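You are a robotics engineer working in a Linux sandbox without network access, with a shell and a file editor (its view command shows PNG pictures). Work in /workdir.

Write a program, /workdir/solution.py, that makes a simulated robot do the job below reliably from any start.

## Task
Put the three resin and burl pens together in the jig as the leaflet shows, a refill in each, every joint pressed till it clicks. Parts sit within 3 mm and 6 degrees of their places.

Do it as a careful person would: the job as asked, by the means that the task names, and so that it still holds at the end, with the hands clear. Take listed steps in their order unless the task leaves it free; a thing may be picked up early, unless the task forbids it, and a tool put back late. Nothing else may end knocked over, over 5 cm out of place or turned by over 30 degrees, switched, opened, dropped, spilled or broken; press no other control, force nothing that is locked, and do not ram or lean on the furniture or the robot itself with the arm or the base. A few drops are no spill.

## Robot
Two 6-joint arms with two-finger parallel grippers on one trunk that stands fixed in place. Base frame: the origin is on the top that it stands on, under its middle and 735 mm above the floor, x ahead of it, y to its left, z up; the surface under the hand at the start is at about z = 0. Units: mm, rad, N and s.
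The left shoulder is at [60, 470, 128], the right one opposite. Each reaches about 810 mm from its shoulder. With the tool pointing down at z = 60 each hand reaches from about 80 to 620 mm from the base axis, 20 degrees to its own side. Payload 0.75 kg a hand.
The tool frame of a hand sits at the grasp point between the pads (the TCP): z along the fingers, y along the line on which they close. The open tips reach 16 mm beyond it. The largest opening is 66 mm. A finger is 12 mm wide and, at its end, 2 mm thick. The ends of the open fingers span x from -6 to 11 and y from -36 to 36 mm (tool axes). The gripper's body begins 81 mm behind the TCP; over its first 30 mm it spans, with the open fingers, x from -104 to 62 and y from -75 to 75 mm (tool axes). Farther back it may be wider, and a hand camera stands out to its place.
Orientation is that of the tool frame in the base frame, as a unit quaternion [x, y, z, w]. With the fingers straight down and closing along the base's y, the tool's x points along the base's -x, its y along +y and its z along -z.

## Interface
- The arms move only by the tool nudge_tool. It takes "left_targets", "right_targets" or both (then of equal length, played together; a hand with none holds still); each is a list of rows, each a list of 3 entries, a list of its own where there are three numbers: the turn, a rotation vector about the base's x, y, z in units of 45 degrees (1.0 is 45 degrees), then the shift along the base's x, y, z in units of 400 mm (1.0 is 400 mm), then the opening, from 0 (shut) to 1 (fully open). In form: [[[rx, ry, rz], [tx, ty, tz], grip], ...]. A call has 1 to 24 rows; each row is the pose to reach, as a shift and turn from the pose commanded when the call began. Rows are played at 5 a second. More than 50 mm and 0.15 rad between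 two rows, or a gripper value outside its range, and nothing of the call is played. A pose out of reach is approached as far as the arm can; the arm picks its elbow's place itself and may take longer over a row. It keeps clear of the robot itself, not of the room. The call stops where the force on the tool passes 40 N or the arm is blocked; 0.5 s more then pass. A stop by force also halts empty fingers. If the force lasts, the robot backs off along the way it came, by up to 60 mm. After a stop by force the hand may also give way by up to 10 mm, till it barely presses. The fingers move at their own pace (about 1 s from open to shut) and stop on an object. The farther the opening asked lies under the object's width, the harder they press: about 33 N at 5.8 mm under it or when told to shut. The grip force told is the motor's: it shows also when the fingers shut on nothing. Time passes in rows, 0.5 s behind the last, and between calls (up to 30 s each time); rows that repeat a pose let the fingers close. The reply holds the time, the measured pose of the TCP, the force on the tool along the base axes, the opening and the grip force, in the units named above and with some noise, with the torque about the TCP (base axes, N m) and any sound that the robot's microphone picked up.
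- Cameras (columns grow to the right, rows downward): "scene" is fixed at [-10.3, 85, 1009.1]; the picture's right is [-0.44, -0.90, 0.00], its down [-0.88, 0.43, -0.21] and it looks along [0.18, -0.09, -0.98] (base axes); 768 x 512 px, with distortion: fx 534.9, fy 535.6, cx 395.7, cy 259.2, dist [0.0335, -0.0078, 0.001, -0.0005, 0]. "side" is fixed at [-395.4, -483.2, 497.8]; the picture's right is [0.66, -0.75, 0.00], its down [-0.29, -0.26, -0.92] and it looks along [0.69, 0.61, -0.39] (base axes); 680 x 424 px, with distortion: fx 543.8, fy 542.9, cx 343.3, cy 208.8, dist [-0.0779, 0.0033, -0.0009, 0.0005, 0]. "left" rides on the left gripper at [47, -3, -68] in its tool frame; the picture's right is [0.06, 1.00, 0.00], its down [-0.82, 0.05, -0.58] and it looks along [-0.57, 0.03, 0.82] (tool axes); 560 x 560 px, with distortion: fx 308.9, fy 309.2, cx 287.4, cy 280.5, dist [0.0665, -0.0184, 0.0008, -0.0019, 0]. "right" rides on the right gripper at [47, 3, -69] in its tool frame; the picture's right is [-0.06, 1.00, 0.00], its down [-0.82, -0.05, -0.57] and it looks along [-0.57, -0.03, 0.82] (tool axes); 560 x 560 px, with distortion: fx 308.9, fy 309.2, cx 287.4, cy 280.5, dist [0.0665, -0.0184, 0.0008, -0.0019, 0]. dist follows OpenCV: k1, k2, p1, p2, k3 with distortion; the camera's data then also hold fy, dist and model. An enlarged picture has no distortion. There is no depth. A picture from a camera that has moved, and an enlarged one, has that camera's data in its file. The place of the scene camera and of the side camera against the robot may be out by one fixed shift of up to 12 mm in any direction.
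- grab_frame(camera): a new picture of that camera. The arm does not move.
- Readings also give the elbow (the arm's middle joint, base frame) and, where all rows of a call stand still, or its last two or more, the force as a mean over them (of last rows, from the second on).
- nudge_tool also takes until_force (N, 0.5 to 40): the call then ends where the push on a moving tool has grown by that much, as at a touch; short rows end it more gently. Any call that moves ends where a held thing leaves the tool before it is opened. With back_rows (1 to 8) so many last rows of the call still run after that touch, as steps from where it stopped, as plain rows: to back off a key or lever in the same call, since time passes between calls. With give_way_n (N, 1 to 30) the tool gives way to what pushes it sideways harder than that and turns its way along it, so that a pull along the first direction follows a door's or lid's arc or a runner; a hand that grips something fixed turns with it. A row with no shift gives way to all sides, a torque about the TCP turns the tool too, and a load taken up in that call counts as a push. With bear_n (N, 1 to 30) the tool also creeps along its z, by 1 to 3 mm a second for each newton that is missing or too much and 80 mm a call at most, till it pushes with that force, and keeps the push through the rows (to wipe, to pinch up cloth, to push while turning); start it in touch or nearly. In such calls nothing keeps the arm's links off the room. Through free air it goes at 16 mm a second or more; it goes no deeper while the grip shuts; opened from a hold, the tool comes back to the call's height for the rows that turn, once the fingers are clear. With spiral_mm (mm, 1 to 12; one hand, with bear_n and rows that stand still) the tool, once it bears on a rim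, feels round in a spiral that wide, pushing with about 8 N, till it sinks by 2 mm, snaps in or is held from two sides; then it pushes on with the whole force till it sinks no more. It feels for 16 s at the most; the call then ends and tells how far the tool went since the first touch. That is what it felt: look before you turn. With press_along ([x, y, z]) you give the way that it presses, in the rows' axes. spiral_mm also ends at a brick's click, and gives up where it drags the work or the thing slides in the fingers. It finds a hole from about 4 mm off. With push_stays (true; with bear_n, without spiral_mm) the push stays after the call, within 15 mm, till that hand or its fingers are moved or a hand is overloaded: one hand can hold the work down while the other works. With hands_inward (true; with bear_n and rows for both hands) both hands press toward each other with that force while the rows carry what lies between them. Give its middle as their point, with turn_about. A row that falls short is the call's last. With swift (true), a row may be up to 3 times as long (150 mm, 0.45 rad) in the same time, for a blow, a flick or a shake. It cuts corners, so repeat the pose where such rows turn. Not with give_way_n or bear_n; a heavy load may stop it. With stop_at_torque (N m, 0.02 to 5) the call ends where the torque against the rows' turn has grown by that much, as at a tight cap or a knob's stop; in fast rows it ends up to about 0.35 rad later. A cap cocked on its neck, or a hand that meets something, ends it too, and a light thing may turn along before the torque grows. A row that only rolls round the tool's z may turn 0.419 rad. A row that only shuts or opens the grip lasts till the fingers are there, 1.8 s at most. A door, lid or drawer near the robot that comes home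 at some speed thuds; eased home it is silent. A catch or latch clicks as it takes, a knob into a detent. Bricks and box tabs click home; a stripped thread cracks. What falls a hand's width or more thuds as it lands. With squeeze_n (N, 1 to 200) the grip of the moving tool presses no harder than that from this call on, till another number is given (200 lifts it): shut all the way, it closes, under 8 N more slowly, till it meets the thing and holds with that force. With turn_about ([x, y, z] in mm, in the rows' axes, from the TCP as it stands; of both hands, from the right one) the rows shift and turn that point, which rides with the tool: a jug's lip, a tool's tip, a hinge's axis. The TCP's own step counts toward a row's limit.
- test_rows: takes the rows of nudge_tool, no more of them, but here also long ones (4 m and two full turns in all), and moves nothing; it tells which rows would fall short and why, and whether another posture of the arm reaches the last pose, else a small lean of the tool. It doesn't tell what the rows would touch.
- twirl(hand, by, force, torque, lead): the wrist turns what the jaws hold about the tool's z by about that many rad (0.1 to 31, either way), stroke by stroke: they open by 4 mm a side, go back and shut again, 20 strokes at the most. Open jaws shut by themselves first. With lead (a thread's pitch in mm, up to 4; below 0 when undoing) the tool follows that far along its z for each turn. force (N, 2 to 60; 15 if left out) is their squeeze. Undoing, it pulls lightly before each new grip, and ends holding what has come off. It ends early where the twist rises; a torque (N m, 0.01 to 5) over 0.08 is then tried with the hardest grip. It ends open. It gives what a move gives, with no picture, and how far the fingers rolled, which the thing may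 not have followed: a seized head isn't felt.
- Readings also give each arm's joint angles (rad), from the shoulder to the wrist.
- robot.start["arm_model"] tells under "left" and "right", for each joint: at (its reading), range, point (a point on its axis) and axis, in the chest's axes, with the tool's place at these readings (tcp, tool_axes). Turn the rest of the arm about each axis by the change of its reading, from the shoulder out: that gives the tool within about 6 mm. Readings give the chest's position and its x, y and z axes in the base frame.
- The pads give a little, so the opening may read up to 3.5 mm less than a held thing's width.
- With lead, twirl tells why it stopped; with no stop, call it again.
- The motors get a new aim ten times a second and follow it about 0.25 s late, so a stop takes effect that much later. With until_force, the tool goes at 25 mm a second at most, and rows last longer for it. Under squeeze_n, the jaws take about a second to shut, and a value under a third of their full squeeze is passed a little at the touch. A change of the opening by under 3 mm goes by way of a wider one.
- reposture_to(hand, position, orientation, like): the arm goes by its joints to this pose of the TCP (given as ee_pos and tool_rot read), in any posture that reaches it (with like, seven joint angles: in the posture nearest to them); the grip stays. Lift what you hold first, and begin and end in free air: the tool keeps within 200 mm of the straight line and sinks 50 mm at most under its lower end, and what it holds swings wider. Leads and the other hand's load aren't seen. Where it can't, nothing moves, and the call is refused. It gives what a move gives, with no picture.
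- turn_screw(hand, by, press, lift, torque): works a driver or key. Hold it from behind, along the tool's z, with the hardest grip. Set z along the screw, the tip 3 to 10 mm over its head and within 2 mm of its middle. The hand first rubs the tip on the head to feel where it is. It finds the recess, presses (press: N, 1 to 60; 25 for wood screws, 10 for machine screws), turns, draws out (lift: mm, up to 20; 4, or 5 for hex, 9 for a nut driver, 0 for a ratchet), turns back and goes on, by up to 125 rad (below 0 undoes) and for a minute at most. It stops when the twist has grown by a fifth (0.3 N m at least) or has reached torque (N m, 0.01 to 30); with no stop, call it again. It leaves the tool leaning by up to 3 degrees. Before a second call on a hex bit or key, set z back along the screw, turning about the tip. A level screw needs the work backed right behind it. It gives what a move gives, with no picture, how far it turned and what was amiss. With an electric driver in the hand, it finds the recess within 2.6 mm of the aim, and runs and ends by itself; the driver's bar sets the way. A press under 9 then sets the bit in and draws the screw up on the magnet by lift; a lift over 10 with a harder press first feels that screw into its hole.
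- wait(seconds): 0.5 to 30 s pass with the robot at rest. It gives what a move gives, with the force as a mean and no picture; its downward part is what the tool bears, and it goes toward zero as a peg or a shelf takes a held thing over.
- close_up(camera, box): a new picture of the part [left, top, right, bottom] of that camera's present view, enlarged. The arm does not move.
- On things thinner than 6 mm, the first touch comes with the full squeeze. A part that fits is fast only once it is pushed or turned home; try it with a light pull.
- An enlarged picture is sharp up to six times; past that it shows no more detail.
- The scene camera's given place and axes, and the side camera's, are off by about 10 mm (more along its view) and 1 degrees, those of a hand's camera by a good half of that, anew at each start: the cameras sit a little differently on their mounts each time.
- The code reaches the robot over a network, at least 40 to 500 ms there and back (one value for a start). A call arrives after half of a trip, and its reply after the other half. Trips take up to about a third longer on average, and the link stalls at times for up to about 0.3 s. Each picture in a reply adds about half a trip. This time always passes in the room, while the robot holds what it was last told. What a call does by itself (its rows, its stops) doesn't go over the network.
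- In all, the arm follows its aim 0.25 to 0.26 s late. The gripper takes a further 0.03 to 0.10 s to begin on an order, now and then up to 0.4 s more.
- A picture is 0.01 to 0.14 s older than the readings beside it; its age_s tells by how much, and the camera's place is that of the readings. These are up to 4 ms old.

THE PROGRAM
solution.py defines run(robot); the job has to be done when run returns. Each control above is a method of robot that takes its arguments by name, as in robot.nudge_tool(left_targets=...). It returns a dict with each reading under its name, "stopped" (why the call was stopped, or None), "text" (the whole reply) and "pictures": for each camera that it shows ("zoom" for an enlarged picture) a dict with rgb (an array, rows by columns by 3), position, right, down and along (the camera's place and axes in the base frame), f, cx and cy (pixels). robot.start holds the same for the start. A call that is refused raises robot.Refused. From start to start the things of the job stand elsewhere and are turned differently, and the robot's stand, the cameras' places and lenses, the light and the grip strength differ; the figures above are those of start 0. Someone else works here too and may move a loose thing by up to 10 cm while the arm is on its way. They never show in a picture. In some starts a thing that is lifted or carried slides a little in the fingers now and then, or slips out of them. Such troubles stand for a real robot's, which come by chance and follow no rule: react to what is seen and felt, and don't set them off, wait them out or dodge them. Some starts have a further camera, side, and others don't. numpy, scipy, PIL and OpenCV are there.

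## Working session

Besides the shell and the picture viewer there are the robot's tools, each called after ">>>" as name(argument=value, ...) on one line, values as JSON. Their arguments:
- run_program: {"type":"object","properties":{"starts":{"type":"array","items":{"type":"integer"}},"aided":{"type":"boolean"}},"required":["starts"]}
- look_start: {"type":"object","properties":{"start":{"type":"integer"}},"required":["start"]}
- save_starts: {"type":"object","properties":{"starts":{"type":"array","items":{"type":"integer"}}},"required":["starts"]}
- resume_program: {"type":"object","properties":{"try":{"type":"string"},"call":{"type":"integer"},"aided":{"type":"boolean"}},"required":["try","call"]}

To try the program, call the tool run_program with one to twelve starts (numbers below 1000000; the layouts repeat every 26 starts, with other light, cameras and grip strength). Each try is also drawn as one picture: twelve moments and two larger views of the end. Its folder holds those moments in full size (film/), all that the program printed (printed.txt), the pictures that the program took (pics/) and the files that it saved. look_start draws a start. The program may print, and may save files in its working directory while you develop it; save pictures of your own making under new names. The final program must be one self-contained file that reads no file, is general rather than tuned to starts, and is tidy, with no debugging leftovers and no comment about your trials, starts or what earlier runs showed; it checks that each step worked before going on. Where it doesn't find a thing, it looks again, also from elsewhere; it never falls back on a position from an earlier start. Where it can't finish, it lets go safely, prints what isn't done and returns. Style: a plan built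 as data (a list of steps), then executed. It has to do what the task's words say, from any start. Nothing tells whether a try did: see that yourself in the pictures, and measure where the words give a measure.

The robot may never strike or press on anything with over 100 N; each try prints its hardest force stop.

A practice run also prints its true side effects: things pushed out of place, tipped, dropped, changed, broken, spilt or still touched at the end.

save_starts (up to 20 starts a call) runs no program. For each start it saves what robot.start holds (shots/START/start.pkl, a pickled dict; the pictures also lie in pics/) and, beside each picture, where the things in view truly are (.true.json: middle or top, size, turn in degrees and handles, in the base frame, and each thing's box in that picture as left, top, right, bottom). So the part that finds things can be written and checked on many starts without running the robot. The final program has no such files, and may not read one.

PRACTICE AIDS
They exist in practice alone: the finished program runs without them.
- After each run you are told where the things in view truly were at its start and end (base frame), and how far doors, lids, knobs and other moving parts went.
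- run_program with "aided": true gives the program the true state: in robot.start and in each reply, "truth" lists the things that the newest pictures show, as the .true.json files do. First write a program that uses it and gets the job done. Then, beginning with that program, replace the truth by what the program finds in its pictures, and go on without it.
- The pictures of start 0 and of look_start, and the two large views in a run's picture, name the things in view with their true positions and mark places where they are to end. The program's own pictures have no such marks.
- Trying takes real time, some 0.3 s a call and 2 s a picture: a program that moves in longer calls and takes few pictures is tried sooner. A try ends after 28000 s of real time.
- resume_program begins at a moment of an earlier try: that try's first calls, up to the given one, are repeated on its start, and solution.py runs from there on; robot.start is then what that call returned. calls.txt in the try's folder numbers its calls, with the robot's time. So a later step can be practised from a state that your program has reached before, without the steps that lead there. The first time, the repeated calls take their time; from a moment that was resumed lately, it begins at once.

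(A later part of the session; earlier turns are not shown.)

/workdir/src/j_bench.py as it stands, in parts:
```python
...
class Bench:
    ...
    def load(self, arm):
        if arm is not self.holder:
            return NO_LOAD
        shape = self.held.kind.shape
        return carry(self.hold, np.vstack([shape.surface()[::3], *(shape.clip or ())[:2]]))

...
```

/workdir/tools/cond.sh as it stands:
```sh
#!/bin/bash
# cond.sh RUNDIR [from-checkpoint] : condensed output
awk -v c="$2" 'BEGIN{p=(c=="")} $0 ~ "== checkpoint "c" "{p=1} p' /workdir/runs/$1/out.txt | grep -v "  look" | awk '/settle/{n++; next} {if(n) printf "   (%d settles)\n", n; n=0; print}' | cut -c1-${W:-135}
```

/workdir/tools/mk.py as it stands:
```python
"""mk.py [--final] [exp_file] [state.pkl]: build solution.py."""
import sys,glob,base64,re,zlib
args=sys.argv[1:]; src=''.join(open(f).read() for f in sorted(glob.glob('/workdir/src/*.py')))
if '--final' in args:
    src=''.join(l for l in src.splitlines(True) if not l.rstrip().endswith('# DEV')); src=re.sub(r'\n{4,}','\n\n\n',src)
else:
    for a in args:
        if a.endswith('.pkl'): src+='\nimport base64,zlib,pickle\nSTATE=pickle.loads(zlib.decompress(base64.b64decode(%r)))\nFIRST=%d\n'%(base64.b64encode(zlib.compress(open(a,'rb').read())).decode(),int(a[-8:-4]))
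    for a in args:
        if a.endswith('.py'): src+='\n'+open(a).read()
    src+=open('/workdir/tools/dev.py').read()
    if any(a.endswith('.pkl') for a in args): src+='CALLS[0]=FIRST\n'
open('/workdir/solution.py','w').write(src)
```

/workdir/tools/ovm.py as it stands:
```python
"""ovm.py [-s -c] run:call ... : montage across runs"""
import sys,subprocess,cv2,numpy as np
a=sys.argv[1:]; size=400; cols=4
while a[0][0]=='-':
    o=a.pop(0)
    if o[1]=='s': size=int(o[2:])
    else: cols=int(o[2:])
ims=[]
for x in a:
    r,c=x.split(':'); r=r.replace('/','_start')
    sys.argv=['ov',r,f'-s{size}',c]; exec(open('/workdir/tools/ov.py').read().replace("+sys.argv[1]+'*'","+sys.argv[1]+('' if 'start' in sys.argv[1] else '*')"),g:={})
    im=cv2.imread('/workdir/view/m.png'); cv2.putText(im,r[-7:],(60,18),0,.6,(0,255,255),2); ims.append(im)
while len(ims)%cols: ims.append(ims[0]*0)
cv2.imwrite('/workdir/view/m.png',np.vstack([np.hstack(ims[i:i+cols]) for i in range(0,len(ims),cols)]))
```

```bash
cd /workdir && python3 - <<'E'
import pickle,numpy as np
np.set_printoptions(precision=2,suppress=True,linewidth=200)
for run in ('048_start16','046_start16'):
    L=pickle.load(open(f'runs/{run}/log.pkl','rb'))
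    for e in L:
        if e['kind'] in('move','pic') and 996<=e['call']<=1019:
            t=e['tool']; f=''
            if e['kind']=='move': f=[l for l in e['text'].split('\n') if l.startswith(e['hand']+'_ft_force')]
            print(run,e['call'],e['kind'],e['hand'],t[:3,3].round(0),t[:3,2],e['q'],f)
E
sed -n 1003,1020p runs/048_start16/calls.txt
```

```text
048_start16 1007 move left [-32.  66. 267.] [ 0.2   0.   -0.98] [-1.18  0.18  1.23  0.19  1.63 -1.16] ['left_ft_force: [2.6, -8.5, 4.1]']
048_start16 1008 pic left [-32.  66. 267.] [ 0.2   0.   -0.98] [-1.18  0.18  1.23  0.19  1.63 -1.16] 
048_start16 1009 pic left [-32.  66. 266.] [ 0.2   0.   -0.98] [-1.18  0.18  1.23  0.19  1.63 -1.16] 
048_start16 1010 move left [-35.   6. 270.] [ 0.2   0.   -0.98] [-1.24  0.42  0.86  0.19  1.77 -1.18] ['left_ft_force: [-2.3, 6.0, -4.6]']
048_start16 1011 pic left [-35.   6. 270.] [ 0.2   0.   -0.98] [-1.24  0.42  0.86  0.19  1.77 -1.18] 
048_start16 1012 pic left [-35.   6. 270.] [ 0.2   0.   -0.98] [-1.24  0.42  0.86  0.19  1.77 -1.18] 
048_start16 1013 move left [ 11. 499. 353.] [ 0.2   0.06 -0.98] [ 0.22 -0.44  1.59  0.01  1.75 -0.03] ['left_ft_force: [4.2, -0.5, 4.3]']
048_start16 1014 move left [  7. 503. 351.] [ 0.2   0.06 -0.98] [ 0.24 -0.45  1.6   0.    1.75 -0.  ] ['left_ft_force: [0.5, -1.3, 1.1]']
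048_start16 1015 move right [-30. -65. 269.] [ 0.21  0.   -0.98] [ 1.24  0.39  0.92 -0.22  1.74  1.25] ['right_ft_force: [-3.9, -9.9, -6.7]']
048_start16 1016 move right [-32. -63. 269.] [ 0.21 -0.   -0.98] [ 1.24  0.39  0.91 -0.22  1.74  1.25] ['right_ft_force: [0.0, 0.9, 0.1]']
048_start16 1017 pic right [-32. -63. 269.] [ 0.21 -0.   -0.98] [ 1.24  0.39  0.91 -0.22  1.74  1.25] 
048_start16 1018 pic right [-32. -63. 269.] [ 0.21 -0.   -0.98] [ 1.24  0.39  0.91 -0.22  1.74  1.25] 
048_start16 1019 move right [-32. -64. 267.] [ 0.21 -0.   -0.98] [ 1.24  0.39  0.92 -0.22  1.74  1.25] ['right_ft_force: [-1.3, -2.4, -3.2]']
046_start16 996 pic right [-31. -68. 219.] [ 0.37  0.16 -0.91] [ 1.29  0.19  1.42 -0.35  1.25  1.  ] 
046_start16 998 move right [  12. -550.  352.] [ 0.21 -0.04 -0.98] [-0.23 -0.44  1.6  -0.    1.74  0.02] ['right_ft_force: [4.7, 0.6, 4.3]']
046_start16 999 move right [   8. -552.  352.] [ 0.2  -0.04 -0.98] [-0.25 -0.45  1.6   0.    1.75  0.  ] ['right_ft_force: [-1.2, 0.4, -0.6]']
046_start16 1000 move left [-32.  66. 269.] [ 0.2  -0.   -0.98] [-1.18  0.17  1.22  0.18  1.63 -1.15] ['left_ft_force: [-1.7, 8.3, -4.7]']
046_start16 1001 move left [-32.  66. 269.] [ 0.2  -0.   -0.98] [-1.18  0.18  1.22  0.18  1.64 -1.15] ['left_ft_force: [0.0, 1.6, -1.5]']
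046_start16 1002 pic left [-32.  66. 269.] [ 0.2  -0.   -0.98] [-1.18  0.17  1.22  0.18  1.64 -1.15] 
046_start16 1003 pic left [-33.  66. 269.] [ 0.2  -0.   -0.98] [-1.18  0.17  1.22  0.18  1.64 -1.15] 
046_start16 1004 move left [-34.   7. 273.] [ 0.21 -0.   -0.98] [-1.24  0.41  0.85  0.19  1.77 -1.18] ['left_ft_force: [-3.0, 9.7, -6.7]']
046_start16 1005 pic left [-34.   7. 273.] [ 0.21 -0.   -0.98] [-1.24  0.41  0.85  0.19  1.77 -1.18] 
046_start16 1006 pic left [-34.   7. 273.] [ 0.21 -0.   -0.98] [-1.24  0.41  0.85  0.19  1.77 -1.18] 
046_start16 1007 move left [ 11. 500. 353.] [ 0.21  0.06 -0.98] [ 0.23 -0.44  1.59 -0.    1.75 -0.03] ['left_ft_force: [4.0, -0.5, 4.6]']
046_start16 1008 move left [  7. 505. 352.] [ 0.21  0.06 -0.98] [ 0.25 -0.45  1.6   0.    1.75 -0.  ] ['left_ft_force: [2.2, 1.2, 4.8]']
046_start16 1009 move right [-30. -67. 269.] [ 0.21 -0.   -0.98] [ 1.24  0.38  0.93 -0.22  1.74  1.25] ['right_ft_force: [-3.5, -11.0, -6.7]']
046_start16 1010 move right [-32. -65. 269.] [ 0.21  0.   -0.98] [ 1.24  0.39  0.92 -0.22  1.73  1.25] ['right_ft_force: [-1.2, -0.2, -0.9]']
046_start16 1011 pic right [-32. -65. 269.] [ 0.21  0.   -0.98] [ 1.24  0.39  0.92 -0.22  1.73  1.25] 
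046_start16 1012 pic right [-32. -65. 269.] [ 0.21  0.   -0.98] [ 1.24  0.39  0.92 -0.22  1.73  1.25] 
046_start16 1013 move right [-32. -65. 269.] [ 0.21  0.   -0.98] [ 1.24  0.39  0.92 -0.22  1.73  1.25] ['right_ft_force: [-0.9, -0.8, -1.0]']
046_start16 1014 move right [-35. -69. 285.] [ 0.16  0.08 -0.98] [ 1.21  0.33  0.95 -0.14  1.7   0.73] ['right_ft_force: [2.2, 7.6, 3.8]']
046_start16 1015 pic right [-35. -69. 285.] [ 0.16  0.09 -0.98] [ 1.21  0.33  0.95 -0.14  1.7   0.73] 
046_start16 1016 pic right [-35. -69. 285.] [ 0.16  0.09 -0.98] [ 1.21  0.33  0.95 -0.14  1.7   0.73] 
046_start16 1017 move right [-22. -59. 220.] [ 0.03 -0.   -1.  ] [ 1.16  0.45  0.98 -0.05  1.68  0.67] ['right_ft_force: [-0.6, -1.8, -1.7]']
046_start16 1018 pic right [-22. -59. 220.] [ 0.03 -0.   -1.  ] [ 1.16  0.45  0.98 -0.05  1.68  0.67] 
046_start16 1019 move right [-22. -59. 194.] [ 0.03 -0.01 -1.  ] [ 1.16  0.44  1.08 -0.05  1.59  0.67] ['right_ft_force: [-0.8, -2.3, -1.4]']
1003 1833.9 s close_up
1004 1836.5 s nudge_tool
1005 1836.9 s grab_frame
1006 1837.6 s close_up
1007 1840.1 s nudge_tool
1008 1840.4 s grab_frame
1009 1841.2 s close_up
1010 1843.8 s nudge_tool
1011 1844.1 s grab_frame
1012 1844.8 s close_up
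1013 1850.8 s nudge_tool
1014 1852.7 s nudge_tool
1015 1858.4 s nudge_tool
1016 1860.0 s nudge_tool
1017 1860.4 s grab_frame
1018 1861.1 s close_up
1019 1863.5 s nudge_tool
1020 1865.8 s nudge_tool
```

```bash
cd /workdir && ls runs/048_start16/pics | head -8; python3 tools/ovm.py -s420 -c3 048/16:1008 048/16:1011 048/16:1017 2>&1 | tail -3
```

```text
1077_zoom.json
1077_zoom.png
1079_left.json
1079_left.png
1080_zoom.json
1080_zoom.png
1082_left.json
1082_left.png
```

View /workdir/view/m.png

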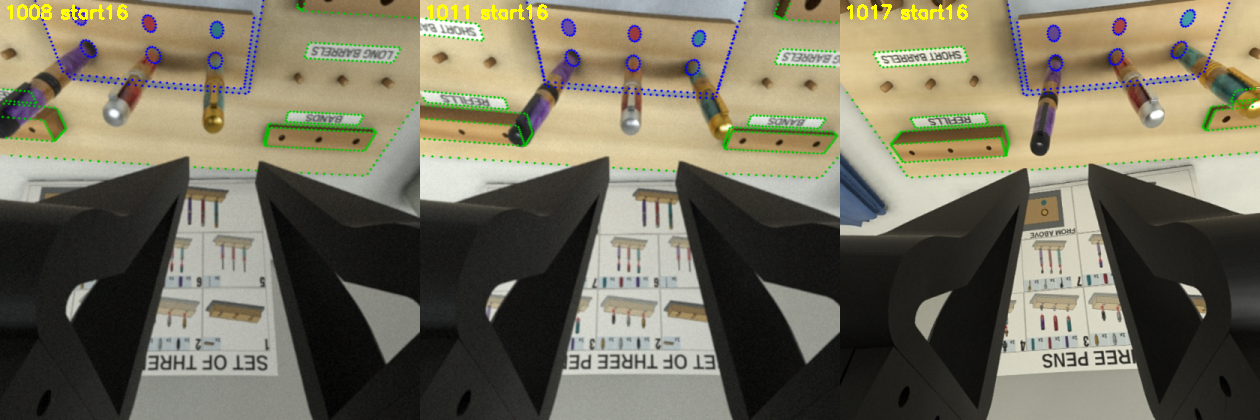

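```bash
cd /workdir && python3 tools/mk.py
```

```text
(no output)
```

>>> run_program(starts=[26,35,37,40,41,43,45,46,47,48,50,51])

```text
start 26: the program ran to its end; ended at 1458 s after 849 calls; force stops 0; side effects: none; picture: runs/049_start26/film.png
truly, at the start (base frame, mm): gold nib middle [217.0, 185.0, 41.0], turned -90.0 degrees; ink refill middle [362.0, -136.0, 71.0], turned -90.0 degrees; silver nib middle [217.0, 237.0, 41.0], turned -90.0 degrees; ink refill middle [364.0, -188.0, 71.0], turned -90.0 degrees; black nib middle [217.0, 289.0, 41.0], turned -90.0 degrees; ink refill middle [364.0, -239.0, 71.0], turned -90.0 degrees; long teal barrel middle [118.0, 171.0, 29.0], turned -33.0 degrees; gold band middle [363.0, 289.0, 38.0], turned -90.0 degrees; short teal barrel middle [410.0, -177.0, 39.0], turned 100.0 degrees; gold clip cap middle [215.0, -187.0, 46.0], turned -90.0 degrees; long red barrel middle [422.0, 290.0, 47.0], turned 25.0 degrees; silver band middle [363.0, 185.0, 38.0], turned -90.0 degrees; short red barrel middle [279.0, -313.0, 21.0], turned 137.0 degrees; silver clip cap middle [215.0, -239.0, 46.0], turned -90.0 degrees; long purple barrel middle [167.0, 58.0, 29.0], turned -35.0 degrees; black band middle [363.0, 237.0, 38.0], turned -90.0 degrees
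truly, at the end (base frame, mm): gold nib middle [271.0, 87.0, 49.0], turned -87.0 degrees; ink refill middle [270.0, 86.0, 111.0], turned -40.0 degrees; silver nib middle [271.0, 24.0, 49.0], turned -96.0 degrees; ink refill middle [270.0, 24.0, 111.0], turned -85.0 degrees; black nib middle [271.0, -37.0, 49.0], turned -115.0 degrees; ink refill middle [271.0, -38.0, 111.0], turned -70.0 degrees; long teal barrel middle [271.0, 87.0, 91.0], turned -18.0 degrees; gold band middle [270.0, 87.0, 129.0], turned -128.0 degrees; short teal barrel middle [270.0, 87.0, 152.0], turned 140.0 degrees; gold clip cap middle [268.0, 86.0, 164.0], turned -90.0 degrees; long red barrel middle [271.0, 24.0, 91.0], turned -10.0 degrees; silver band middle [271.0, 24.0, 129.0], turned -112.0 degrees; short red barrel middle [271.0, 24.0, 152.0], turned -89.0 degrees; silver clip cap middle [269.0, 24.0, 165.0], turned -88.0 degrees; long purple barrel middle [271.0, -37.0, 91.0], turned -55.0 degrees; black band middle [271.0, -38.0, 129.0], turned -79.0 degrees
All three pens are done.

start 35: the program ran to its end; ended at 1477 s after 813 calls; force stops 0; side effects: none; picture: runs/049_start35/film.png
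truly, at the start (base frame, mm): gold nib middle [217.0, -15.0, 41.0], turned -90.0 degrees; ink refill middle [363.0, -336.0, 71.0], turned -90.0 degrees; silver nib middle [217.0, 37.0, 41.0], turned -90.0 degrees; ink refill middle [364.0, -388.0, 71.0], turned -90.0 degrees; black nib middle [217.0, 89.0, 41.0], turned -90.0 degrees; ink refill middle [364.0, -439.0, 71.0], turned -90.0 degrees; long teal barrel middle [132.0, -169.0, 29.0], turned 154.0 degrees; gold band middle [363.0, 89.0, 38.0], turned -90.0 degrees; short teal barrel middle [120.0, -137.0, 21.0], turned 91.0 degrees; gold clip cap middle [215.0, -387.0, 46.0], turned -90.0 degrees; long red barrel middle [402.0, -128.0, 47.0], turned 177.0 degrees; silver band middle [363.0, -15.0, 38.0], turned -90.0 degrees; short red barrel middle [153.0, -87.0, 21.0], turned 14.0 degrees; silver clip cap middle [215.0, -439.0, 46.0], turned -90.0 degrees; long purple barrel middle [278.0, 101.0, 47.0], turned 150.0 degrees; black band middle [363.0, 37.0, 38.0], turned -90.0 degrees
truly, at the end (base frame, mm): gold nib middle [271.0, -113.0, 49.0], turned -101.0 degrees; silver nib middle [271.0, -175.0, 49.0], turned -116.0 degrees; black nib middle [271.0, -237.0, 49.0], turned -121.0 degrees; ink refill middle [271.0, -237.0, 111.0], turned -54.0 degrees; long teal barrel middle [271.0, -113.0, 91.0], turned 137.0 degrees; gold band middle [271.0, -113.0, 129.0], turned -98.0 degrees; short teal barrel middle [271.0, -113.0, 152.0], turned 61.0 degrees; gold clip cap middle [269.0, -113.0, 164.0], turned -90.0 degrees; long red barrel middle [271.0, -175.0, 91.0], turned -179.0 degrees; silver band middle [271.0, -176.0, 129.0], turned -107.0 degrees; short red barrel middle [271.0, -176.0,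 152.0], turned -12.0 degrees; silver clip cap middle [269.0, -176.0, 164.0], turned -90.0 degrees; long purple barrel middle [271.0, -237.0, 91.0], turned 117.0 degrees; black band middle [271.0, -237.0, 129.0], turned -104.0 degrees; short purple barrel middle [271.0, -237.0, 152.0], turned 19.0 degrees; black clip cap middle [269.0, -237.0, 164.0], turned -90.0 degrees
All three pens are done.

start 37: the program ran to its end; ended at 1646 s after 907 calls; force stops 0; side effects: none; picture: runs/049_start37/film.png
truly, at the start (base frame, mm): gold nib middle [217.0, 185.0, 41.0], turned -90.0 degrees; ink refill middle [363.0, -136.0, 71.0], turned -90.0 degrees; silver nib middle [217.0, 237.0, 41.0], turned -90.0 degrees; ink refill middle [364.0, -188.0, 71.0], turned -90.0 degrees; black nib middle [217.0, 289.0, 41.0], turned -90.0 degrees; ink refill middle [364.0, -239.0, 71.0], turned -90.0 degrees; long teal barrel middle [408.0, 244.0, 47.0], turned 86.0 degrees; gold band middle [363.0, 289.0, 38.0], turned -90.0 degrees; short teal barrel middle [132.0, 52.0, 21.0], turned -53.0 degrees; gold clip cap middle [215.0, -187.0, 46.0], turned -90.0 degrees; long red barrel middle [439.0, 354.0, 29.0], turned 41.0 degrees; silver band middle [363.0, 185.0, 38.0], turned -90.0 degrees; short red barrel middle [139.0, -235.0, 21.0], turned -63.0 degrees; silver clip cap middle [215.0, -239.0, 46.0], turned -90.0 degrees; long purple barrel middle [182.0, -119.0, 47.0], turned 75.0 degrees; black band middle [363.0, 237.0, 38.0], turned -90.0 degrees
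truly, at the end (base frame, mm): gold nib middle [271.0, 87.0, 49.0], turned -90.0 degrees; ink refill middle [270.0, 87.0, 111.0], turned -48.0 degrees; silver nib middle [271.0, 25.0, 49.0], turned -97.0 degrees; ink refill middle [271.0, 24.0, 111.0], turned -52.0 degrees; black nib middle [271.0, -37.0, 49.0], turned -113.0 degrees; ink refill middle [270.0, -38.0, 111.0], turned -56.0 degrees; long teal barrel middle [270.0, 87.0, 91.0], turned 53.0 degrees; gold band middle [270.0, 87.0, 129.0], turned -125.0 degrees; short teal barrel middle [270.0, 87.0, 152.0], turned -37.0 degrees; gold clip cap middle [268.0, 87.0, 164.0], turned -89.0 degrees; long red barrel middle [271.0, 25.0, 91.0], turned -7.0 degrees; silver band middle [271.0, 25.0, 129.0], turned -112.0 degrees; short red barrel middle [271.0, 25.0, 152.0], turned -46.0 degrees; silver clip cap middle [269.0, 25.0, 164.0], turned -90.0 degrees; long purple barrel middle [271.0, -37.0, 91.0], turned 79.0 degrees; black band middle [270.0, -38.0, 129.0], turned -114.0 degrees
All three pens are done.

start 40: the program ran to its end; ended at 1456 s after 824 calls; force stops 0; side effects: none; picture: runs/049_start40/film.png
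truly, at the start (base frame, mm): gold nib middle [217.0, 35.0, 41.0], turned -90.0 degrees; ink refill middle [363.0, -286.0, 71.0], turned -90.0 degrees; silver nib middle [217.0, 87.0, 41.0], turned -90.0 degrees; ink refill middle [364.0, -338.0, 71.0], turned -90.0 degrees; black nib middle [217.0, 139.0, 41.0], turned -90.0 degrees; ink refill middle [364.0, -389.0, 71.0], turned -90.0 degrees; long teal barrel middle [304.0, 140.0, 47.0], turned 11.0 degrees; gold band middle [363.0, 139.0, 38.0], turned -90.0 degrees; short teal barrel middle [205.0, -457.0, 21.0], turned -41.0 degrees; gold clip cap middle [215.0, -337.0, 46.0], turned -90.0 degrees; long red barrel middle [163.0, -130.0, 29.0], turned 166.0 degrees; silver band middle [363.0, 35.0, 38.0], turned -90.0 degrees; short red barrel middle [407.0, -346.0, 39.0], turned -106.0 degrees; silver clip cap middle [215.0, -389.0, 46.0], turned -90.0 degrees; long purple barrel middle [363.0, -43.0, 47.0], turned 134.0 degrees; black band middle [363.0, 87.0, 38.0], turned -90.0 degrees
truly, at the end (base frame, mm): gold nib middle [271.0, -63.0, 49.0], turned -107.0 degrees; ink refill middle [271.0, -63.0, 111.0], turned -48.0 degrees; silver nib middle [271.0, -125.0, 49.0], turned -101.0 degrees; ink refill middle [271.0, -125.0, 111.0], turned -58.0 degrees; black nib middle [271.0, -187.0, 49.0], turned -113.0 degrees; ink refill middle [271.0, -187.0, 111.0], turned -55.0 degrees; long teal barrel middle [271.0, -63.0, 91.0], turned -8.0 degrees; gold band middle [271.0, -63.0, 129.0], turned -119.0 degrees; short teal barrel middle [271.0, -63.0, 152.0], turned -1.0 degrees; gold clip cap middle [269.0, -63.0, 164.0], turned -90.0 degrees; long red barrel middle [271.0, -125.0, 91.0], turned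 153.0 degrees; silver band middle [271.0, -125.0, 129.0], turned -95.0 degrees; short red barrel middle [271.0, -125.0, 152.0], turned -55.0 degrees; silver clip cap middle [269.0, -125.0, 164.0], turned -90.0 degrees; long purple barrel middle [271.0, -187.0, 91.0], turned 118.0 degrees; black band middle [271.0, -187.0, 129.0], turned -108.0 degrees
All three pens are done.

start 41: the program ran to its end; ended at 1319 s after 797 calls; force stops 0; side effects: none; picture: runs/049_start41/film.png
truly, at the start (base frame, mm): gold nib middle [217.0, 185.0, 41.0], turned -90.0 degrees; ink refill middle [363.0, -136.0, 71.0], turned -90.0 degrees; silver nib middle [217.0, 237.0, 41.0], turned -90.0 degrees; ink refill middle [364.0, -188.0, 71.0], turned -90.0 degrees; black nib middle [217.0, 289.0, 41.0], turned -90.0 degrees; ink refill middle [364.0, -239.0, 71.0], turned -90.0 degrees; long teal barrel middle [165.0, 55.0, 29.0], turned 163.0 degrees; gold band middle [363.0, 289.0, 38.0], turned -90.0 degrees; short teal barrel middle [427.0, 30.0, 39.0], turned -57.0 degrees; gold clip cap middle [215.0, -187.0, 46.0], turned -90.0 degrees; long red barrel middle [429.0, 86.0, 47.0], turned -152.0 degrees; silver band middle [363.0, 185.0, 38.0], turned -90.0 degrees; short red barrel middle [121.0, -165.0, 21.0], turned -138.0 degrees; silver clip cap middle [215.0, -239.0, 46.0], turned -90.0 degrees; long purple barrel middle [185.0, 17.0, 47.0], turned -53.0 degrees; black band middle [363.0, 237.0, 38.0], turned -90.0 degrees
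truly, at the end (base frame, mm): gold nib middle [271.0, 87.0, 49.0], turned -96.0 degrees; ink refill middle [271.0, 87.0, 111.0], turned -40.0 degrees; silver nib middle [271.0, 25.0, 49.0], turned -85.0 degrees; ink refill middle [270.0, 25.0, 111.0], turned -60.0 degrees; black nib middle [271.0, -37.0, 49.0], turned -119.0 degrees; ink refill middle [271.0, -36.0, 111.0], turned -76.0 degrees; long teal barrel middle [271.0, 87.0, 91.0], turned 177.0 degrees; gold band middle [271.0, 87.0, 129.0], turned -126.0 degrees; short teal barrel middle [271.0, 87.0, 152.0], turned -73.0 degrees; gold clip cap middle [269.0, 87.0, 164.0], turned -89.0 degrees; long red barrel middle [271.0, 25.0, 91.0], turned -167.0 degrees; silver band middle [271.0, 25.0, 129.0], turned -100.0 degrees; short red barrel middle [270.0, 25.0, 152.0], turned -137.0 degrees; silver clip cap middle [269.0, 25.0, 165.0], turned -87.0 degrees; long purple barrel middle [271.0, -37.0, 91.0], turned -70.0 degrees; black band middle [271.0, -36.0, 129.0], turned -137.0 degrees
All three pens are done.

start 43: the program ran to its end; ended at 1290 s after 757 calls; force stops 0; side effects: none; picture: runs/049_start43/film.png
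truly, at the start (base frame, mm): gold nib middle [217.0, 185.0, 41.0], turned -90.0 degrees; ink refill middle [363.0, -136.0, 71.0], turned -90.0 degrees; silver nib middle [217.0, 237.0, 41.0], turned -90.0 degrees; ink refill middle [364.0, -187.0, 71.0], turned -90.0 degrees; black nib middle [217.0, 289.0, 41.0], turned -90.0 degrees; ink refill middle [364.0, -239.0, 71.0], turned -90.0 degrees; long teal barrel middle [171.0, 335.0, 29.0], turned -64.0 degrees; gold band middle [363.0, 289.0, 38.0], turned -90.0 degrees; short teal barrel middle [213.0, -329.0, 21.0], turned 176.0 degrees; gold clip cap middle [215.0, -187.0, 46.0], turned -90.0 degrees; long red barrel middle [421.0, 92.0, 47.0], turned 27.0 degrees; silver band middle [363.0, 185.0, 38.0], turned -90.0 degrees; short red barrel middle [147.0, 146.0, 21.0], turned 37.0 degrees; silver clip cap middle [215.0, -239.0, 46.0], turned -90.0 degrees; long purple barrel middle [371.0, 77.0, 47.0], turned 114.0 degrees; black band middle [363.0, 237.0, 38.0], turned -90.0 degrees
truly, at the end (base frame, mm): gold nib middle [270.0, 87.0, 49.0], turned -92.0 degrees; ink refill middle [270.0, 87.0, 111.0], turned -50.0 degrees; silver nib middle [271.0, 25.0, 49.0], turned -100.0 degrees; ink refill middle [271.0, 25.0, 111.0], turned -63.0 degrees; black nib middle [271.0, -37.0, 49.0], turned -114.0 degrees; ink refill middle [271.0, -37.0, 111.0], turned -64.0 degrees; long teal barrel middle [270.0, 87.0, 91.0], turned -65.0 degrees; gold band middle [270.0, 87.0, 129.0], turned -126.0 degrees; short teal barrel middle [270.0, 87.0, 152.0], turned -69.0 degrees; gold clip cap middle [268.0, 87.0, 164.0], turned -90.0 degrees; long red barrel middle [271.0, 25.0, 91.0], turned -2.0 degrees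; silver band middle [271.0, 24.0, 129.0], turned -115.0 degrees; short red barrel middle [271.0, 24.0, 152.0], turned 42.0 degrees; silver clip cap middle [215.0, -240.0, 46.0], turned -89.0 degrees; long purple barrel middle [271.0, -37.0, 91.0], turned 106.0 degrees; black band middle [271.0, -37.0, 129.0], turned -114.0 degrees
TROUBLE silver clip cap the right arm was stopped (stopped in row 10 (right hand): the held thing left the tool; the commanded pose is now the measured one)
TROUBLE silver clip cap it is nowhere in sight
TROUBLE silver clip cap it is nowhere in sight
TROUBLE silver clip cap it is nowhere in sight
TROUBLE silver clip cap it is nowhere in sight
TROUBLE silver clip cap it is nowhere in sight
Not done: the red pen, from its clip cap on (it is nowhere in sight).

start 45: the program ran to its end; ended at 1387 s after 862 calls; force stops 0; side effects: none; picture: runs/049_start45/film.png
truly, at the start (base frame, mm): gold nib middle [217.0, 35.0, 41.0], turned -90.0 degrees; ink refill middle [363.0, -286.0, 71.0], turned -90.0 degrees; silver nib middle [217.0, 87.0, 41.0], turned -90.0 degrees; ink refill middle [364.0, -337.0, 71.0], turned -90.0 degrees; black nib middle [217.0, 139.0, 41.0], turned -90.0 degrees; ink refill middle [364.0, -389.0, 71.0], turned -90.0 degrees; long teal barrel middle [403.0, 83.0, 47.0], turned 63.0 degrees; gold band middle [363.0, 139.0, 38.0], turned -90.0 degrees; short teal barrel middle [366.0, -431.0, 39.0], turned 134.0 degrees; gold clip cap middle [215.0, -337.0, 46.0], turned -90.0 degrees; long red barrel middle [353.0, -23.0, 47.0], turned 89.0 degrees; silver band middle [363.0, 35.0, 38.0], turned -90.0 degrees; short red barrel middle [168.0, -242.0, 21.0], turned 0.0 degrees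; silver clip cap middle [215.0, -389.0, 46.0], turned -90.0 degrees; long purple barrel middle [423.0, -95.0, 47.0], turned 104.0 degrees; black band middle [363.0, 87.0, 38.0], turned -90.0 degrees
truly, at the end (base frame, mm): gold nib middle [271.0, -62.0, 49.0], turned -104.0 degrees; ink refill middle [270.0, -62.0, 111.0], turned -62.0 degrees; silver nib middle [271.0, -124.0, 49.0], turned -107.0 degrees; ink refill middle [271.0, -125.0, 111.0], turned -59.0 degrees; black nib middle [271.0, -187.0, 49.0], turned -111.0 degrees; ink refill middle [270.0, -187.0, 111.0], turned -56.0 degrees; long teal barrel middle [271.0, -62.0, 91.0], turned 93.0 degrees; gold band middle [270.0, -62.0, 129.0], turned -114.0 degrees; short teal barrel middle [270.0, -62.0, 152.0], turned 104.0 degrees; gold clip cap middle [268.0, -62.0, 164.0], turned -90.0 degrees; long red barrel middle [271.0, -125.0, 91.0], turned 84.0 degrees; silver band middle [271.0, -125.0, 129.0], turned -96.0 degrees; short red barrel middle [271.0, -125.0, 152.0], turned 60.0 degrees; silver clip cap middle [269.0, -125.0, 164.0], turned -90.0 degrees; long purple barrel middle [271.0, -187.0, 91.0], turned 119.0 degrees; black band middle [270.0, -187.0, 129.0], turned -111.0 degrees
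TROUBLE teal long barrel it is not where it was
TROUBLE teal long barrel it is not where it was
TROUBLE teal long barrel it is not where it was
All three pens are done.

start 46: the program ran to its end; ended at 1412 s after 747 calls; force stops 0; side effects: none; picture: runs/049_start46/film.png
truly, at the start (base frame, mm): gold nib middle [217.0, -115.0, 41.0], turned -90.0 degrees; ink refill middle [363.0, -436.0, 71.0], turned -90.0 degrees; silver nib middle [217.0, -63.0, 41.0], turned -90.0 degrees; ink refill middle [364.0, -488.0, 71.0], turned -90.0 degrees; black nib middle [217.0, -11.0, 41.0], turned -90.0 degrees; ink refill middle [365.0, -539.0, 71.0], turned -90.0 degrees; long teal barrel middle [161.0, -160.0, 29.0], turned 64.0 degrees; gold band middle [363.0, -11.0, 38.0], turned -90.0 degrees; short teal barrel middle [190.0, -259.0, 39.0], turned -179.0 degrees; gold clip cap middle [215.0, -487.0, 46.0], turned -90.0 degrees; long red barrel middle [229.0, 29.0, 47.0], turned -131.0 degrees; silver band middle [363.0, -115.0, 38.0], turned -90.0 degrees; short red barrel middle [416.0, -152.0, 39.0], turned 177.0 degrees; silver clip cap middle [215.0, -539.0, 46.0], turned -90.0 degrees; long purple barrel middle [170.0, -77.0, 29.0], turned 66.0 degrees; black band middle [363.0, -63.0, 38.0], turned -90.0 degrees
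truly, at the end (base frame, mm): gold nib middle [272.0, -213.0, 49.0], turned -103.0 degrees; ink refill middle [271.0, -213.0, 111.0], turned -37.0 degrees; silver nib middle [271.0, -275.0, 49.0], turned -126.0 degrees; ink refill middle [271.0, -276.0, 111.0], turned -49.0 degrees; black nib middle [271.0, -337.0, 49.0], turned -141.0 degrees; ink refill middle [271.0, -337.0, 111.0], turned -44.0 degrees; long teal barrel middle [272.0, -213.0, 91.0], turned 28.0 degrees; gold band middle [271.0, -213.0, 129.0], turned -107.0 degrees; short teal barrel middle [271.0, -213.0, 152.0], turned 73.0 degrees; gold clip cap middle [270.0, -213.0, 164.0], turned -90.0 degrees; long red barrel middle [271.0, -275.0, 91.0], turned -161.0 degrees; silver band middle [271.0, -276.0, 129.0], turned -95.0 degrees; short red barrel middle [270.0, -276.0, 152.0], turned 172.0 degrees; silver clip cap middle [269.0, -276.0, 164.0], turned -89.0 degrees; long purple barrel middle [271.0, -337.0, 91.0], turned 10.0 degrees; black band middle [271.0, -337.0, 129.0], turned -126.0 degrees
All three pens are done.

start 47: the program ran to its end; ended at 1318 s after 826 calls; force stops 0; side effects: none; picture: runs/049_start47/film.png
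truly, at the start (base frame, mm): gold nib middle [217.0, 35.0, 41.0], turned -90.0 degrees; ink refill middle [363.0, -286.0, 71.0], turned -90.0 degrees; silver nib middle [217.0, 87.0, 41.0], turned -90.0 degrees; ink refill middle [364.0, -338.0, 71.0], turned -90.0 degrees; black nib middle [217.0, 139.0, 41.0], turned -90.0 degrees; ink refill middle [364.0, -389.0, 71.0], turned -90.0 degrees; long teal barrel middle [252.0, 123.0, 47.0], turned -95.0 degrees; gold band middle [363.0, 139.0, 38.0], turned -90.0 degrees; short teal barrel middle [404.0, -103.0, 39.0], turned -48.0 degrees; gold clip cap middle [215.0, -337.0, 46.0], turned -90.0 degrees; long red barrel middle [265.0, 185.0, 47.0], turned 76.0 degrees; silver band middle [363.0, 35.0, 38.0], turned -90.0 degrees; short red barrel middle [127.0, -259.0, 21.0], turned -94.0 degrees; silver clip cap middle [215.0, -389.0, 46.0], turned -90.0 degrees; long purple barrel middle [250.0, 44.0, 47.0], turned -29.0 degrees; black band middle [363.0, 87.0, 38.0], turned -90.0 degrees
truly, at the end (base frame, mm): gold nib middle [271.0, -63.0, 49.0], turned -57.0 degrees; ink refill middle [271.0, -63.0, 111.0], turned -60.0 degrees; silver nib middle [271.0, -125.0, 49.0], turned -92.0 degrees; ink refill middle [271.0, -125.0, 111.0], turned -48.0 degrees; black nib middle [271.0, -187.0, 49.0], turned -96.0 degrees; ink refill middle [271.0, -187.0, 111.0], turned -57.0 degrees; long teal barrel middle [271.0, -63.0, 91.0], turned -100.0 degrees; gold band middle [271.0, -63.0, 129.0], turned -115.0 degrees; short teal barrel middle [271.0, -63.0, 152.0], turned -34.0 degrees; gold clip cap middle [269.0, -63.0, 164.0], turned -90.0 degrees; long red barrel middle [271.0, -125.0, 91.0], turned 53.0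 degrees; silver band middle [271.0, -125.0, 129.0], turned -88.0 degrees; short red barrel middle [270.0, -125.0, 152.0], turned -97.0 degrees; silver clip cap middle [269.0, -126.0, 164.0], turned -64.0 degrees; long purple barrel middle [271.0, -187.0, 91.0], turned -59.0 degrees; black band middle [271.0, -187.0, 129.0], turned -109.0 degrees
All three pens are done.

start 48: the program ran to its end; ended at 1382 s after 739 calls; force stops 0; side effects: none; picture: runs/049_start48/film.png
truly, at the start (base frame, mm): gold nib middle [217.0, -65.0, 41.0], turned -90.0 degrees; ink refill middle [363.0, -386.0, 71.0], turned -90.0 degrees; silver nib middle [217.0, -13.0, 41.0], turned -90.0 degrees; ink refill middle [364.0, -437.0, 71.0], turned -90.0 degrees; black nib middle [217.0, 39.0, 41.0], turned -90.0 degrees; ink refill middle [364.0, -489.0, 71.0], turned -90.0 degrees; long teal barrel middle [282.0, 69.0, 47.0], turned -90.0 degrees; gold band middle [363.0, 39.0, 38.0], turned -90.0 degrees; short teal barrel middle [421.0, -296.0, 39.0], turned 178.0 degrees; gold clip cap middle [215.0, -437.0, 46.0], turned -90.0 degrees; long red barrel middle [396.0, -258.0, 47.0], turned 53.0 degrees; silver band middle [363.0, -65.0, 38.0], turned -90.0 degrees; short red barrel middle [359.0, -321.0, 39.0], turned 9.0 degrees; silver clip cap middle [215.0, -489.0, 46.0], turned -90.0 degrees; long purple barrel middle [150.0, -268.0, 7.0], turned -93.0 degrees; black band middle [363.0, -13.0, 38.0], turned -90.0 degrees
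truly, at the end (base frame, mm): gold nib middle [271.0, -163.0, 49.0], turned -115.0 degrees; ink refill middle [271.0, -163.0, 111.0], turned -54.0 degrees; silver nib middle [271.0, -225.0, 49.0], turned -116.0 degrees; ink refill middle [270.0, -225.0, 111.0], turned -39.0 degrees; black nib middle [271.0, -287.0, 49.0], turned -121.0 degrees; ink refill middle [270.0, -288.0, 111.0], turned -10.0 degrees; long teal barrel middle [271.0, -163.0, 91.0], turned -106.0 degrees; gold band middle [271.0, -163.0, 129.0], turned -108.0 degrees; short teal barrel middle [270.0, -163.0, 152.0], turned -177.0 degrees; gold clip cap middle [269.0, -163.0, 165.0], turned -90.0 degrees; long red barrel middle [271.0, -225.0, 91.0], turned 72.0 degrees; silver band middle [271.0, -226.0, 129.0], turned -107.0 degrees; short red barrel middle [270.0, -226.0, 152.0], turned 29.0 degrees; silver clip cap middle [269.0, -226.0, 164.0], turned -90.0 degrees; long purple barrel middle [271.0, -287.0, 91.0], turned 136.0 degrees; black band middle [270.0, -287.0, 129.0], turned -117.0 degrees
TROUBLE purple refill it is not where it was
All three pens are done.

start 50: the program ran to its end; ended at 1629 s after 903 calls; force stops 0; side effects: none; picture: runs/049_start50/film.png
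truly, at the start (base frame, mm): gold nib middle [217.0, -115.0, 41.0], turned -90.0 degrees; ink refill middle [363.0, -436.0, 71.0], turned -90.0 degrees; silver nib middle [217.0, -63.0, 41.0], turned -90.0 degrees; ink refill middle [364.0, -488.0, 71.0], turned -90.0 degrees; black nib middle [217.0, -11.0, 41.0], turned -90.0 degrees; ink refill middle [365.0, -539.0, 71.0], turned -90.0 degrees; long teal barrel middle [150.0, -316.0, 7.0], turned -92.0 degrees; gold band middle [363.0, -11.0, 38.0], turned -90.0 degrees; short teal barrel middle [280.0, -407.0, 39.0], turned 109.0 degrees; gold clip cap middle [215.0, -487.0, 46.0], turned -90.0 degrees; long red barrel middle [140.0, -66.0, 29.0], turned -10.0 degrees; silver band middle [363.0, -115.0, 38.0], turned -90.0 degrees; short red barrel middle [418.0, -314.0, 39.0], turned -64.0 degrees; silver clip cap middle [215.0, -539.0, 46.0], turned -90.0 degrees; long purple barrel middle [142.0, 10.0, 29.0], turned 85.0 degrees; black band middle [363.0, -63.0, 38.0], turned -90.0 degrees
truly, at the end (base frame, mm): gold nib middle [271.0, -212.0, 49.0], turned -100.0 degrees; ink refill middle [271.0, -212.0, 111.0], turned -71.0 degrees; silver nib middle [271.0, -275.0, 49.0], turned -107.0 degrees; ink refill middle [270.0, -275.0, 111.0], turned -17.0 degrees; black nib middle [271.0, -337.0, 49.0], turned -132.0 degrees; ink refill middle [271.0, -337.0, 111.0], turned -41.0 degrees; long teal barrel middle [271.0, -213.0, 91.0], turned 43.0 degrees; gold band middle [271.0, -213.0, 129.0], turned -108.0 degrees; short teal barrel middle [271.0, -213.0, 152.0], turned -170.0 degrees; gold clip cap middle [269.0, -213.0, 164.0], turned -90.0 degrees; long red barrel middle [271.0, -275.0, 91.0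], turned -45.0 degrees; silver band middle [271.0, -275.0, 129.0], turned -96.0 degrees; short red barrel middle [271.0, -275.0, 152.0], turned -25.0 degrees; silver clip cap middle [269.0, -275.0, 164.0], turned -90.0 degrees; long purple barrel middle [271.0, -337.0, 91.0], turned 44.0 degrees; black band middle [271.0, -337.0, 129.0], turned -103.0 degrees
TROUBLE teal refill it is not where it was
TROUBLE red refill it is not where it was
All three pens are done.

start 51: the program ran to its end; ended at 1036 s after 541 calls; force stops 0; side effects: none; picture: runs/049_start51/film.png
truly, at the start (base frame, mm): gold nib middle [217.0, 185.0, 41.0], turned -90.0 degrees; ink refill middle [363.0, -136.0, 71.0], turned -90.0 degrees; silver nib middle [217.0, 237.0, 41.0], turned -90.0 degrees; ink refill middle [364.0, -188.0, 71.0], turned -90.0 degrees; black nib middle [217.0, 289.0, 41.0], turned -90.0 degrees; ink refill middle [364.0, -239.0, 71.0], turned -90.0 degrees; long teal barrel middle [170.0, 162.0, 29.0], turned 85.0 degrees; gold band middle [363.0, 289.0, 38.0], turned -90.0 degrees; short teal barrel middle [158.0, -246.0, 21.0], turned -13.0 degrees; gold clip cap middle [215.0, -187.0, 46.0], turned -90.0 degrees; long red barrel middle [147.0, 85.0, 7.0], turned 90.0 degrees; silver band middle [363.0, 185.0, 38.0], turned -90.0 degrees; short red barrel middle [453.0, -276.0, 7.0], turned 95.0 degrees; silver clip cap middle [215.0, -239.0, 46.0], turned -90.0 degrees; long purple barrel middle [318.0, 155.0, 47.0], turned 26.0 degrees; black band middle [363.0, 237.0, 38.0], turned -90.0 degrees
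truly, at the end (base frame, mm): gold nib middle [271.0, 87.0, 49.0], turned -90.0 degrees; ink refill middle [277.0, 101.0, 100.0], turned -29.0 degrees; silver nib middle [271.0, 25.0, 49.0], turned -97.0 degrees; ink refill middle [364.0, -188.0, 71.0], turned -90.0 degrees; black nib middle [271.0, -37.0, 49.0], turned -116.0 degrees; ink refill middle [364.0, -239.0, 71.0], turned -90.0 degrees; long teal barrel middle [271.0, 85.0, 91.0], turned 99.0 degrees; gold band middle [270.0, 84.0, 129.0], turned -127.0 degrees; short teal barrel middle [158.0, -246.0, 21.0], turned -13.0 degrees; gold clip cap middle [215.0, -187.0, 46.0], turned -90.0 degrees; long red barrel middle [271.0, 25.0, 91.0], turned 18.0 degrees; silver band middle [271.0, 25.0, 129.0], turned -105.0 degrees; short red barrel middle [453.0, -276.0, 7.0], turned 95.0 degrees; silver clip cap middle [215.0, -239.0, 46.0], turned -90.0 degrees; long purple barrel middle [271.0, -37.0, 91.0], turned -2.0 degrees; black band middle [271.0, -37.0, 129.0], turned -138.0 degrees
TROUBLE teal refill it is not in its pen
TROUBLE teal refill it is nowhere in sight
TROUBLE teal refill it is nowhere in sight
TROUBLE teal refill it is nowhere in sight
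TROUBLE teal refill it is nowhere in sight
TROUBLE teal refill it is nowhere in sight
Not done: the teal pen, from its refill on (it is nowhere in sight).
```

```bash
cd /workdir; python3 tools/stats.py 049 | cut -c1-200; grep -n "checkpoint.*silver clip" runs/049_start47/out.txt
```

```text
## 049_start26 All three pens are done.
   232 gold band takes 1 aims 4 F 5 slid@248[1,3,0][-1,0,0]
   423 red refill takes 1 aims 3 F 0 tight-0
   606 purple short barrel takes 1 aims 7 F 14 tight-0
   667 gold clip cap takes 1 aims 8 F 11 pop
   728 silver clip cap takes 1 aims 4 F 14 slid@742[0,0,4][-1,0,0]
## 049_start35 All three pens are done.
   653 gold clip cap takes 2 aims 4 F 11
## 049_start37 All three pens are done.
   538 red short barrel takes 1 aims 9 F 16
   642 purple short barrel takes 1 aims 18 F 14
   755 gold clip cap takes 1 aims 4 F 11 pop
## 049_start40 All three pens are done.
   150 red long barrel takes 1 aims 5 F 14 slid@191[0,4,0][-3,0,0]
   633 gold clip cap takes 3 aims 5 F 8
## 049_start41 All three pens are done.
   631 gold clip cap takes 1 aims 4 F 11 pop
## 049_start43 Not done: the red pen, from its clip cap on (it is nowhere i
   657 gold clip cap takes 2 aims 4 F 11 pop
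   723 silver clip cap takes 1 aims 0 F 0 !'stopped in row 10 (right hand): the held thi T:now the measured one)
   740 silver clip cap takes 0 aims 0 F 0 T:is nowhere in sight
   743 silver clip cap takes 0 aims 0 F 0 T:is nowhere in sight
   746 silver clip cap takes 0 aims 0 F 0 T:is nowhere in sight
   749 silver clip cap takes 0 aims 0 F 0 T:is nowhere in sight
   752 silver clip cap takes 0 aims 0 F 0 T:is nowhere in sight
## 049_start45 All three pens are done.
   130 teal long barrel takes 1 aims 0 F 0 T:not where it was
   141 teal long barrel takes 1 aims 0 F 0 T:not where it was
   151 teal long barrel takes 1 aims 0 F 0 T:not where it was
   316 gold band takes 2 aims 2 F 8 pop
   571 teal short barrel takes 1 aims 6 F 14 tight-0
## 049_start46 All three pens are done.
## 049_start47 All three pens are done.
   266 gold band takes 1 aims 10 F 9
## 049_start48 All three pens are done.
   191 purple long barrel takes 2 aims 3 F 16
   421 purple refill takes 1 aims 0 F 0 T:not where it was
   557 purple short barrel takes 1 aims 4 F 20 tight-1
## 049_start50 All three pens are done.
   370 teal refill takes 1 aims 0 F 0 T:not where it was
   433 red refill takes 1 aims 0 F 0 T:not where it was
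   756 black clip cap takes 4 aims 5 F 11 slid@771[0,0,-12][0,0,0] pop pop pop
## 049_start51 Not done: the teal pen, from its refill on (it is nowhere in
   434 teal refill takes 1 aims 8 F 0 slid@469[0,6,0][-8,0,0] slid@476[0,4,0][-8,0,0] T:not in its pen
   523 teal refill takes 0 aims 0 F 0 T:is nowhere in sight
   526 teal refill takes 0 aims 0 F 0 T:is nowhere in sight
   529 teal refill takes 0 aims 0 F 0 T:is nowhere in sight
   532 teal refill takes 0 aims 0 F 0 T:is nowhere in sight
   535 teal refill takes 0 aims 0 F 0 T:is nowhere in sight
776:== checkpoint 706 silver clip cap fit cpu 80
783:== checkpoint 718 silver clip cap held cpu 81
886:== checkpoint 801 silver clip cap check cpu 88
```

```bash
cd /workdir && tools/cond.sh 049_start47 | awk '/silver clip cap fit/{p=1} /black clip cap fit/{p=0} /silver clip cap check/{p=1} /black clip cap check/{p=0} p' | grep -v "red short\|bear"
```

```text
== checkpoint 706 silver clip cap fit cpu 80
   take silver clip cap right (np.float64(14.7), 0, 0) roll 0 cost 0.94
   fit 712 silver clip cap 114/125 [ -73.  -263.7   47.5] axis [ 0. -0.] moved [0.1 0.3 0.2]
   fit 714 silver clip cap 100/110 [ -73.  -263.5   47.6] axis [ 0.1 -0. ] moved [-0.1  0.2  0.1]
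   (1 settles)
   width 12.9 hold error [ 0.2 -0.1 -0.3]
== checkpoint 718 silver clip cap held cpu 81
   put roll 0 cost 0.58
   fit 721 held silver clip cap 53/55 [-17.1 -55.8 278.8] axis [-12.   -0.2] change [ 0.3 -0.  -0. ] [-0.5  0.2 -0. ]
   fit 721 jig 102/109 [ 0.   0.1 -0.1] axis [ 0. -0.] 0.0
   put roll 0 cost 0.58
   fit 724 held silver clip cap 84/86 [-19.8   0.1 221.4] axis [-0.3 -0.3] change [ 0.1 -0.   0.1] [ 0.   0.  -0.1]
   aim 6.2 24.8 
   (3 settles)
   fit 728 held silver clip cap 81/85 [-20.7  -0.9 202. ] axis [0.1 0.3] change [-0.  -0.1 -0.1] [ 0. -0.  0.]
   aim 0.6 5.4 
   dip [-1.5 -0.7 -5.5]
   dip [ -0.2   1.9 -10.3]
   fit 731 held silver clip cap 50/88 [-19.3   2.1 186. ] axis [0.7 2. ] change [ 0.1 -0.4 -1.7] [ 0.1  0.  -0.2]
   aim 3.5 12.4 askew
   (2 settles)
   fit 734 held silver clip cap 41/88 [-20.7  -0.2 179.8] axis [0.3 0.1] change [ 0.1  0.1 -0.6] [-0.  0. -0.]
   aim 1.1 6.2 
   (6 settles)
   fit 740 held silver clip cap 44/87 [-19.4  -0.5 177.7] axis [-0.   0.2] change [-0.  -0.  -0.3] [ 0. -0. -0.]
   aim 0.1 4.1 
   dip [-0.5  0.8 -3.2]
   ! call 744 ['heard: snap'] None
   fit 749 held silver clip cap 36/57 [-19.    0.5 165.4] axis [-0.2 -0.1] change [ 0.  -0.2 -0.7] [ 0.1  0.  -0. ]
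   (3 settles)
   straight [ 0.2 -0.4  0.2] [-0.2 -0.1]
   fit 756 silver clip cap 74/111 [-19.6  -0.9 165.9] axis [-0.3 -0.3] moved [-0.7 -1.1 -0.1]
   stands [-0.7 -1.1 -0.1] -3.3
== checkpoint 801 silver clip cap check cpu 88
   fit 803 jig 84/147 [ 0.2  0.  -0.4] axis [0. 0.] -0.0
   fit 804 silver clip cap 79/95 [-19.2  -0.6 165.9] axis [-0.2 -0.2] moved [0.3 0.4 0.1]
   stands [-0.5 -0.7 -0.1] -7.0
   take silver clip cap right (np.float64(14.7), 0, 26) roll 0 cost 0.77
   fit 808 silver clip cap 92/128 [-19.3  -0.7 165.8] axis [-0.2 -0.5] moved [-0.  -0.3 -0.1]
   fit 810 silver clip cap 82/103 [-19.2  -0.7 165.9] axis [-0.2 -0.4] moved [0.  0.1 0.1]
   (1 settles)
   width 12.9 hold error [-0.1  0.2  1.2]
   put roll 0 cost 1.23
   fit 814 held silver clip cap 44/59 [-18.8  -0.2 165.6] axis [-0.4 -0.7] change [ 0.1 -0.1  0.3] [-0.3  0.1 -0.5]
   (1 settles)
   straight [ 0.5 -0.2  0.4] [0.1 0.3]
   fit 821 silver clip cap 77/96 [-19.5   0.2 166. ] axis [-0.3  0.1] moved [-0.8  0.2  0. ]
   stands [-0.8  0.2  0. ] 1.5
```

```bash
cd /workdir && python3 tools/ovm.py -s400 -c4 049/47:728 049/47:731 049/47:749 049/47:756 049/47:804 049/47:808 049/47:814 049/47:821 2>&1 | tail -3
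```

```text
(no output)
```

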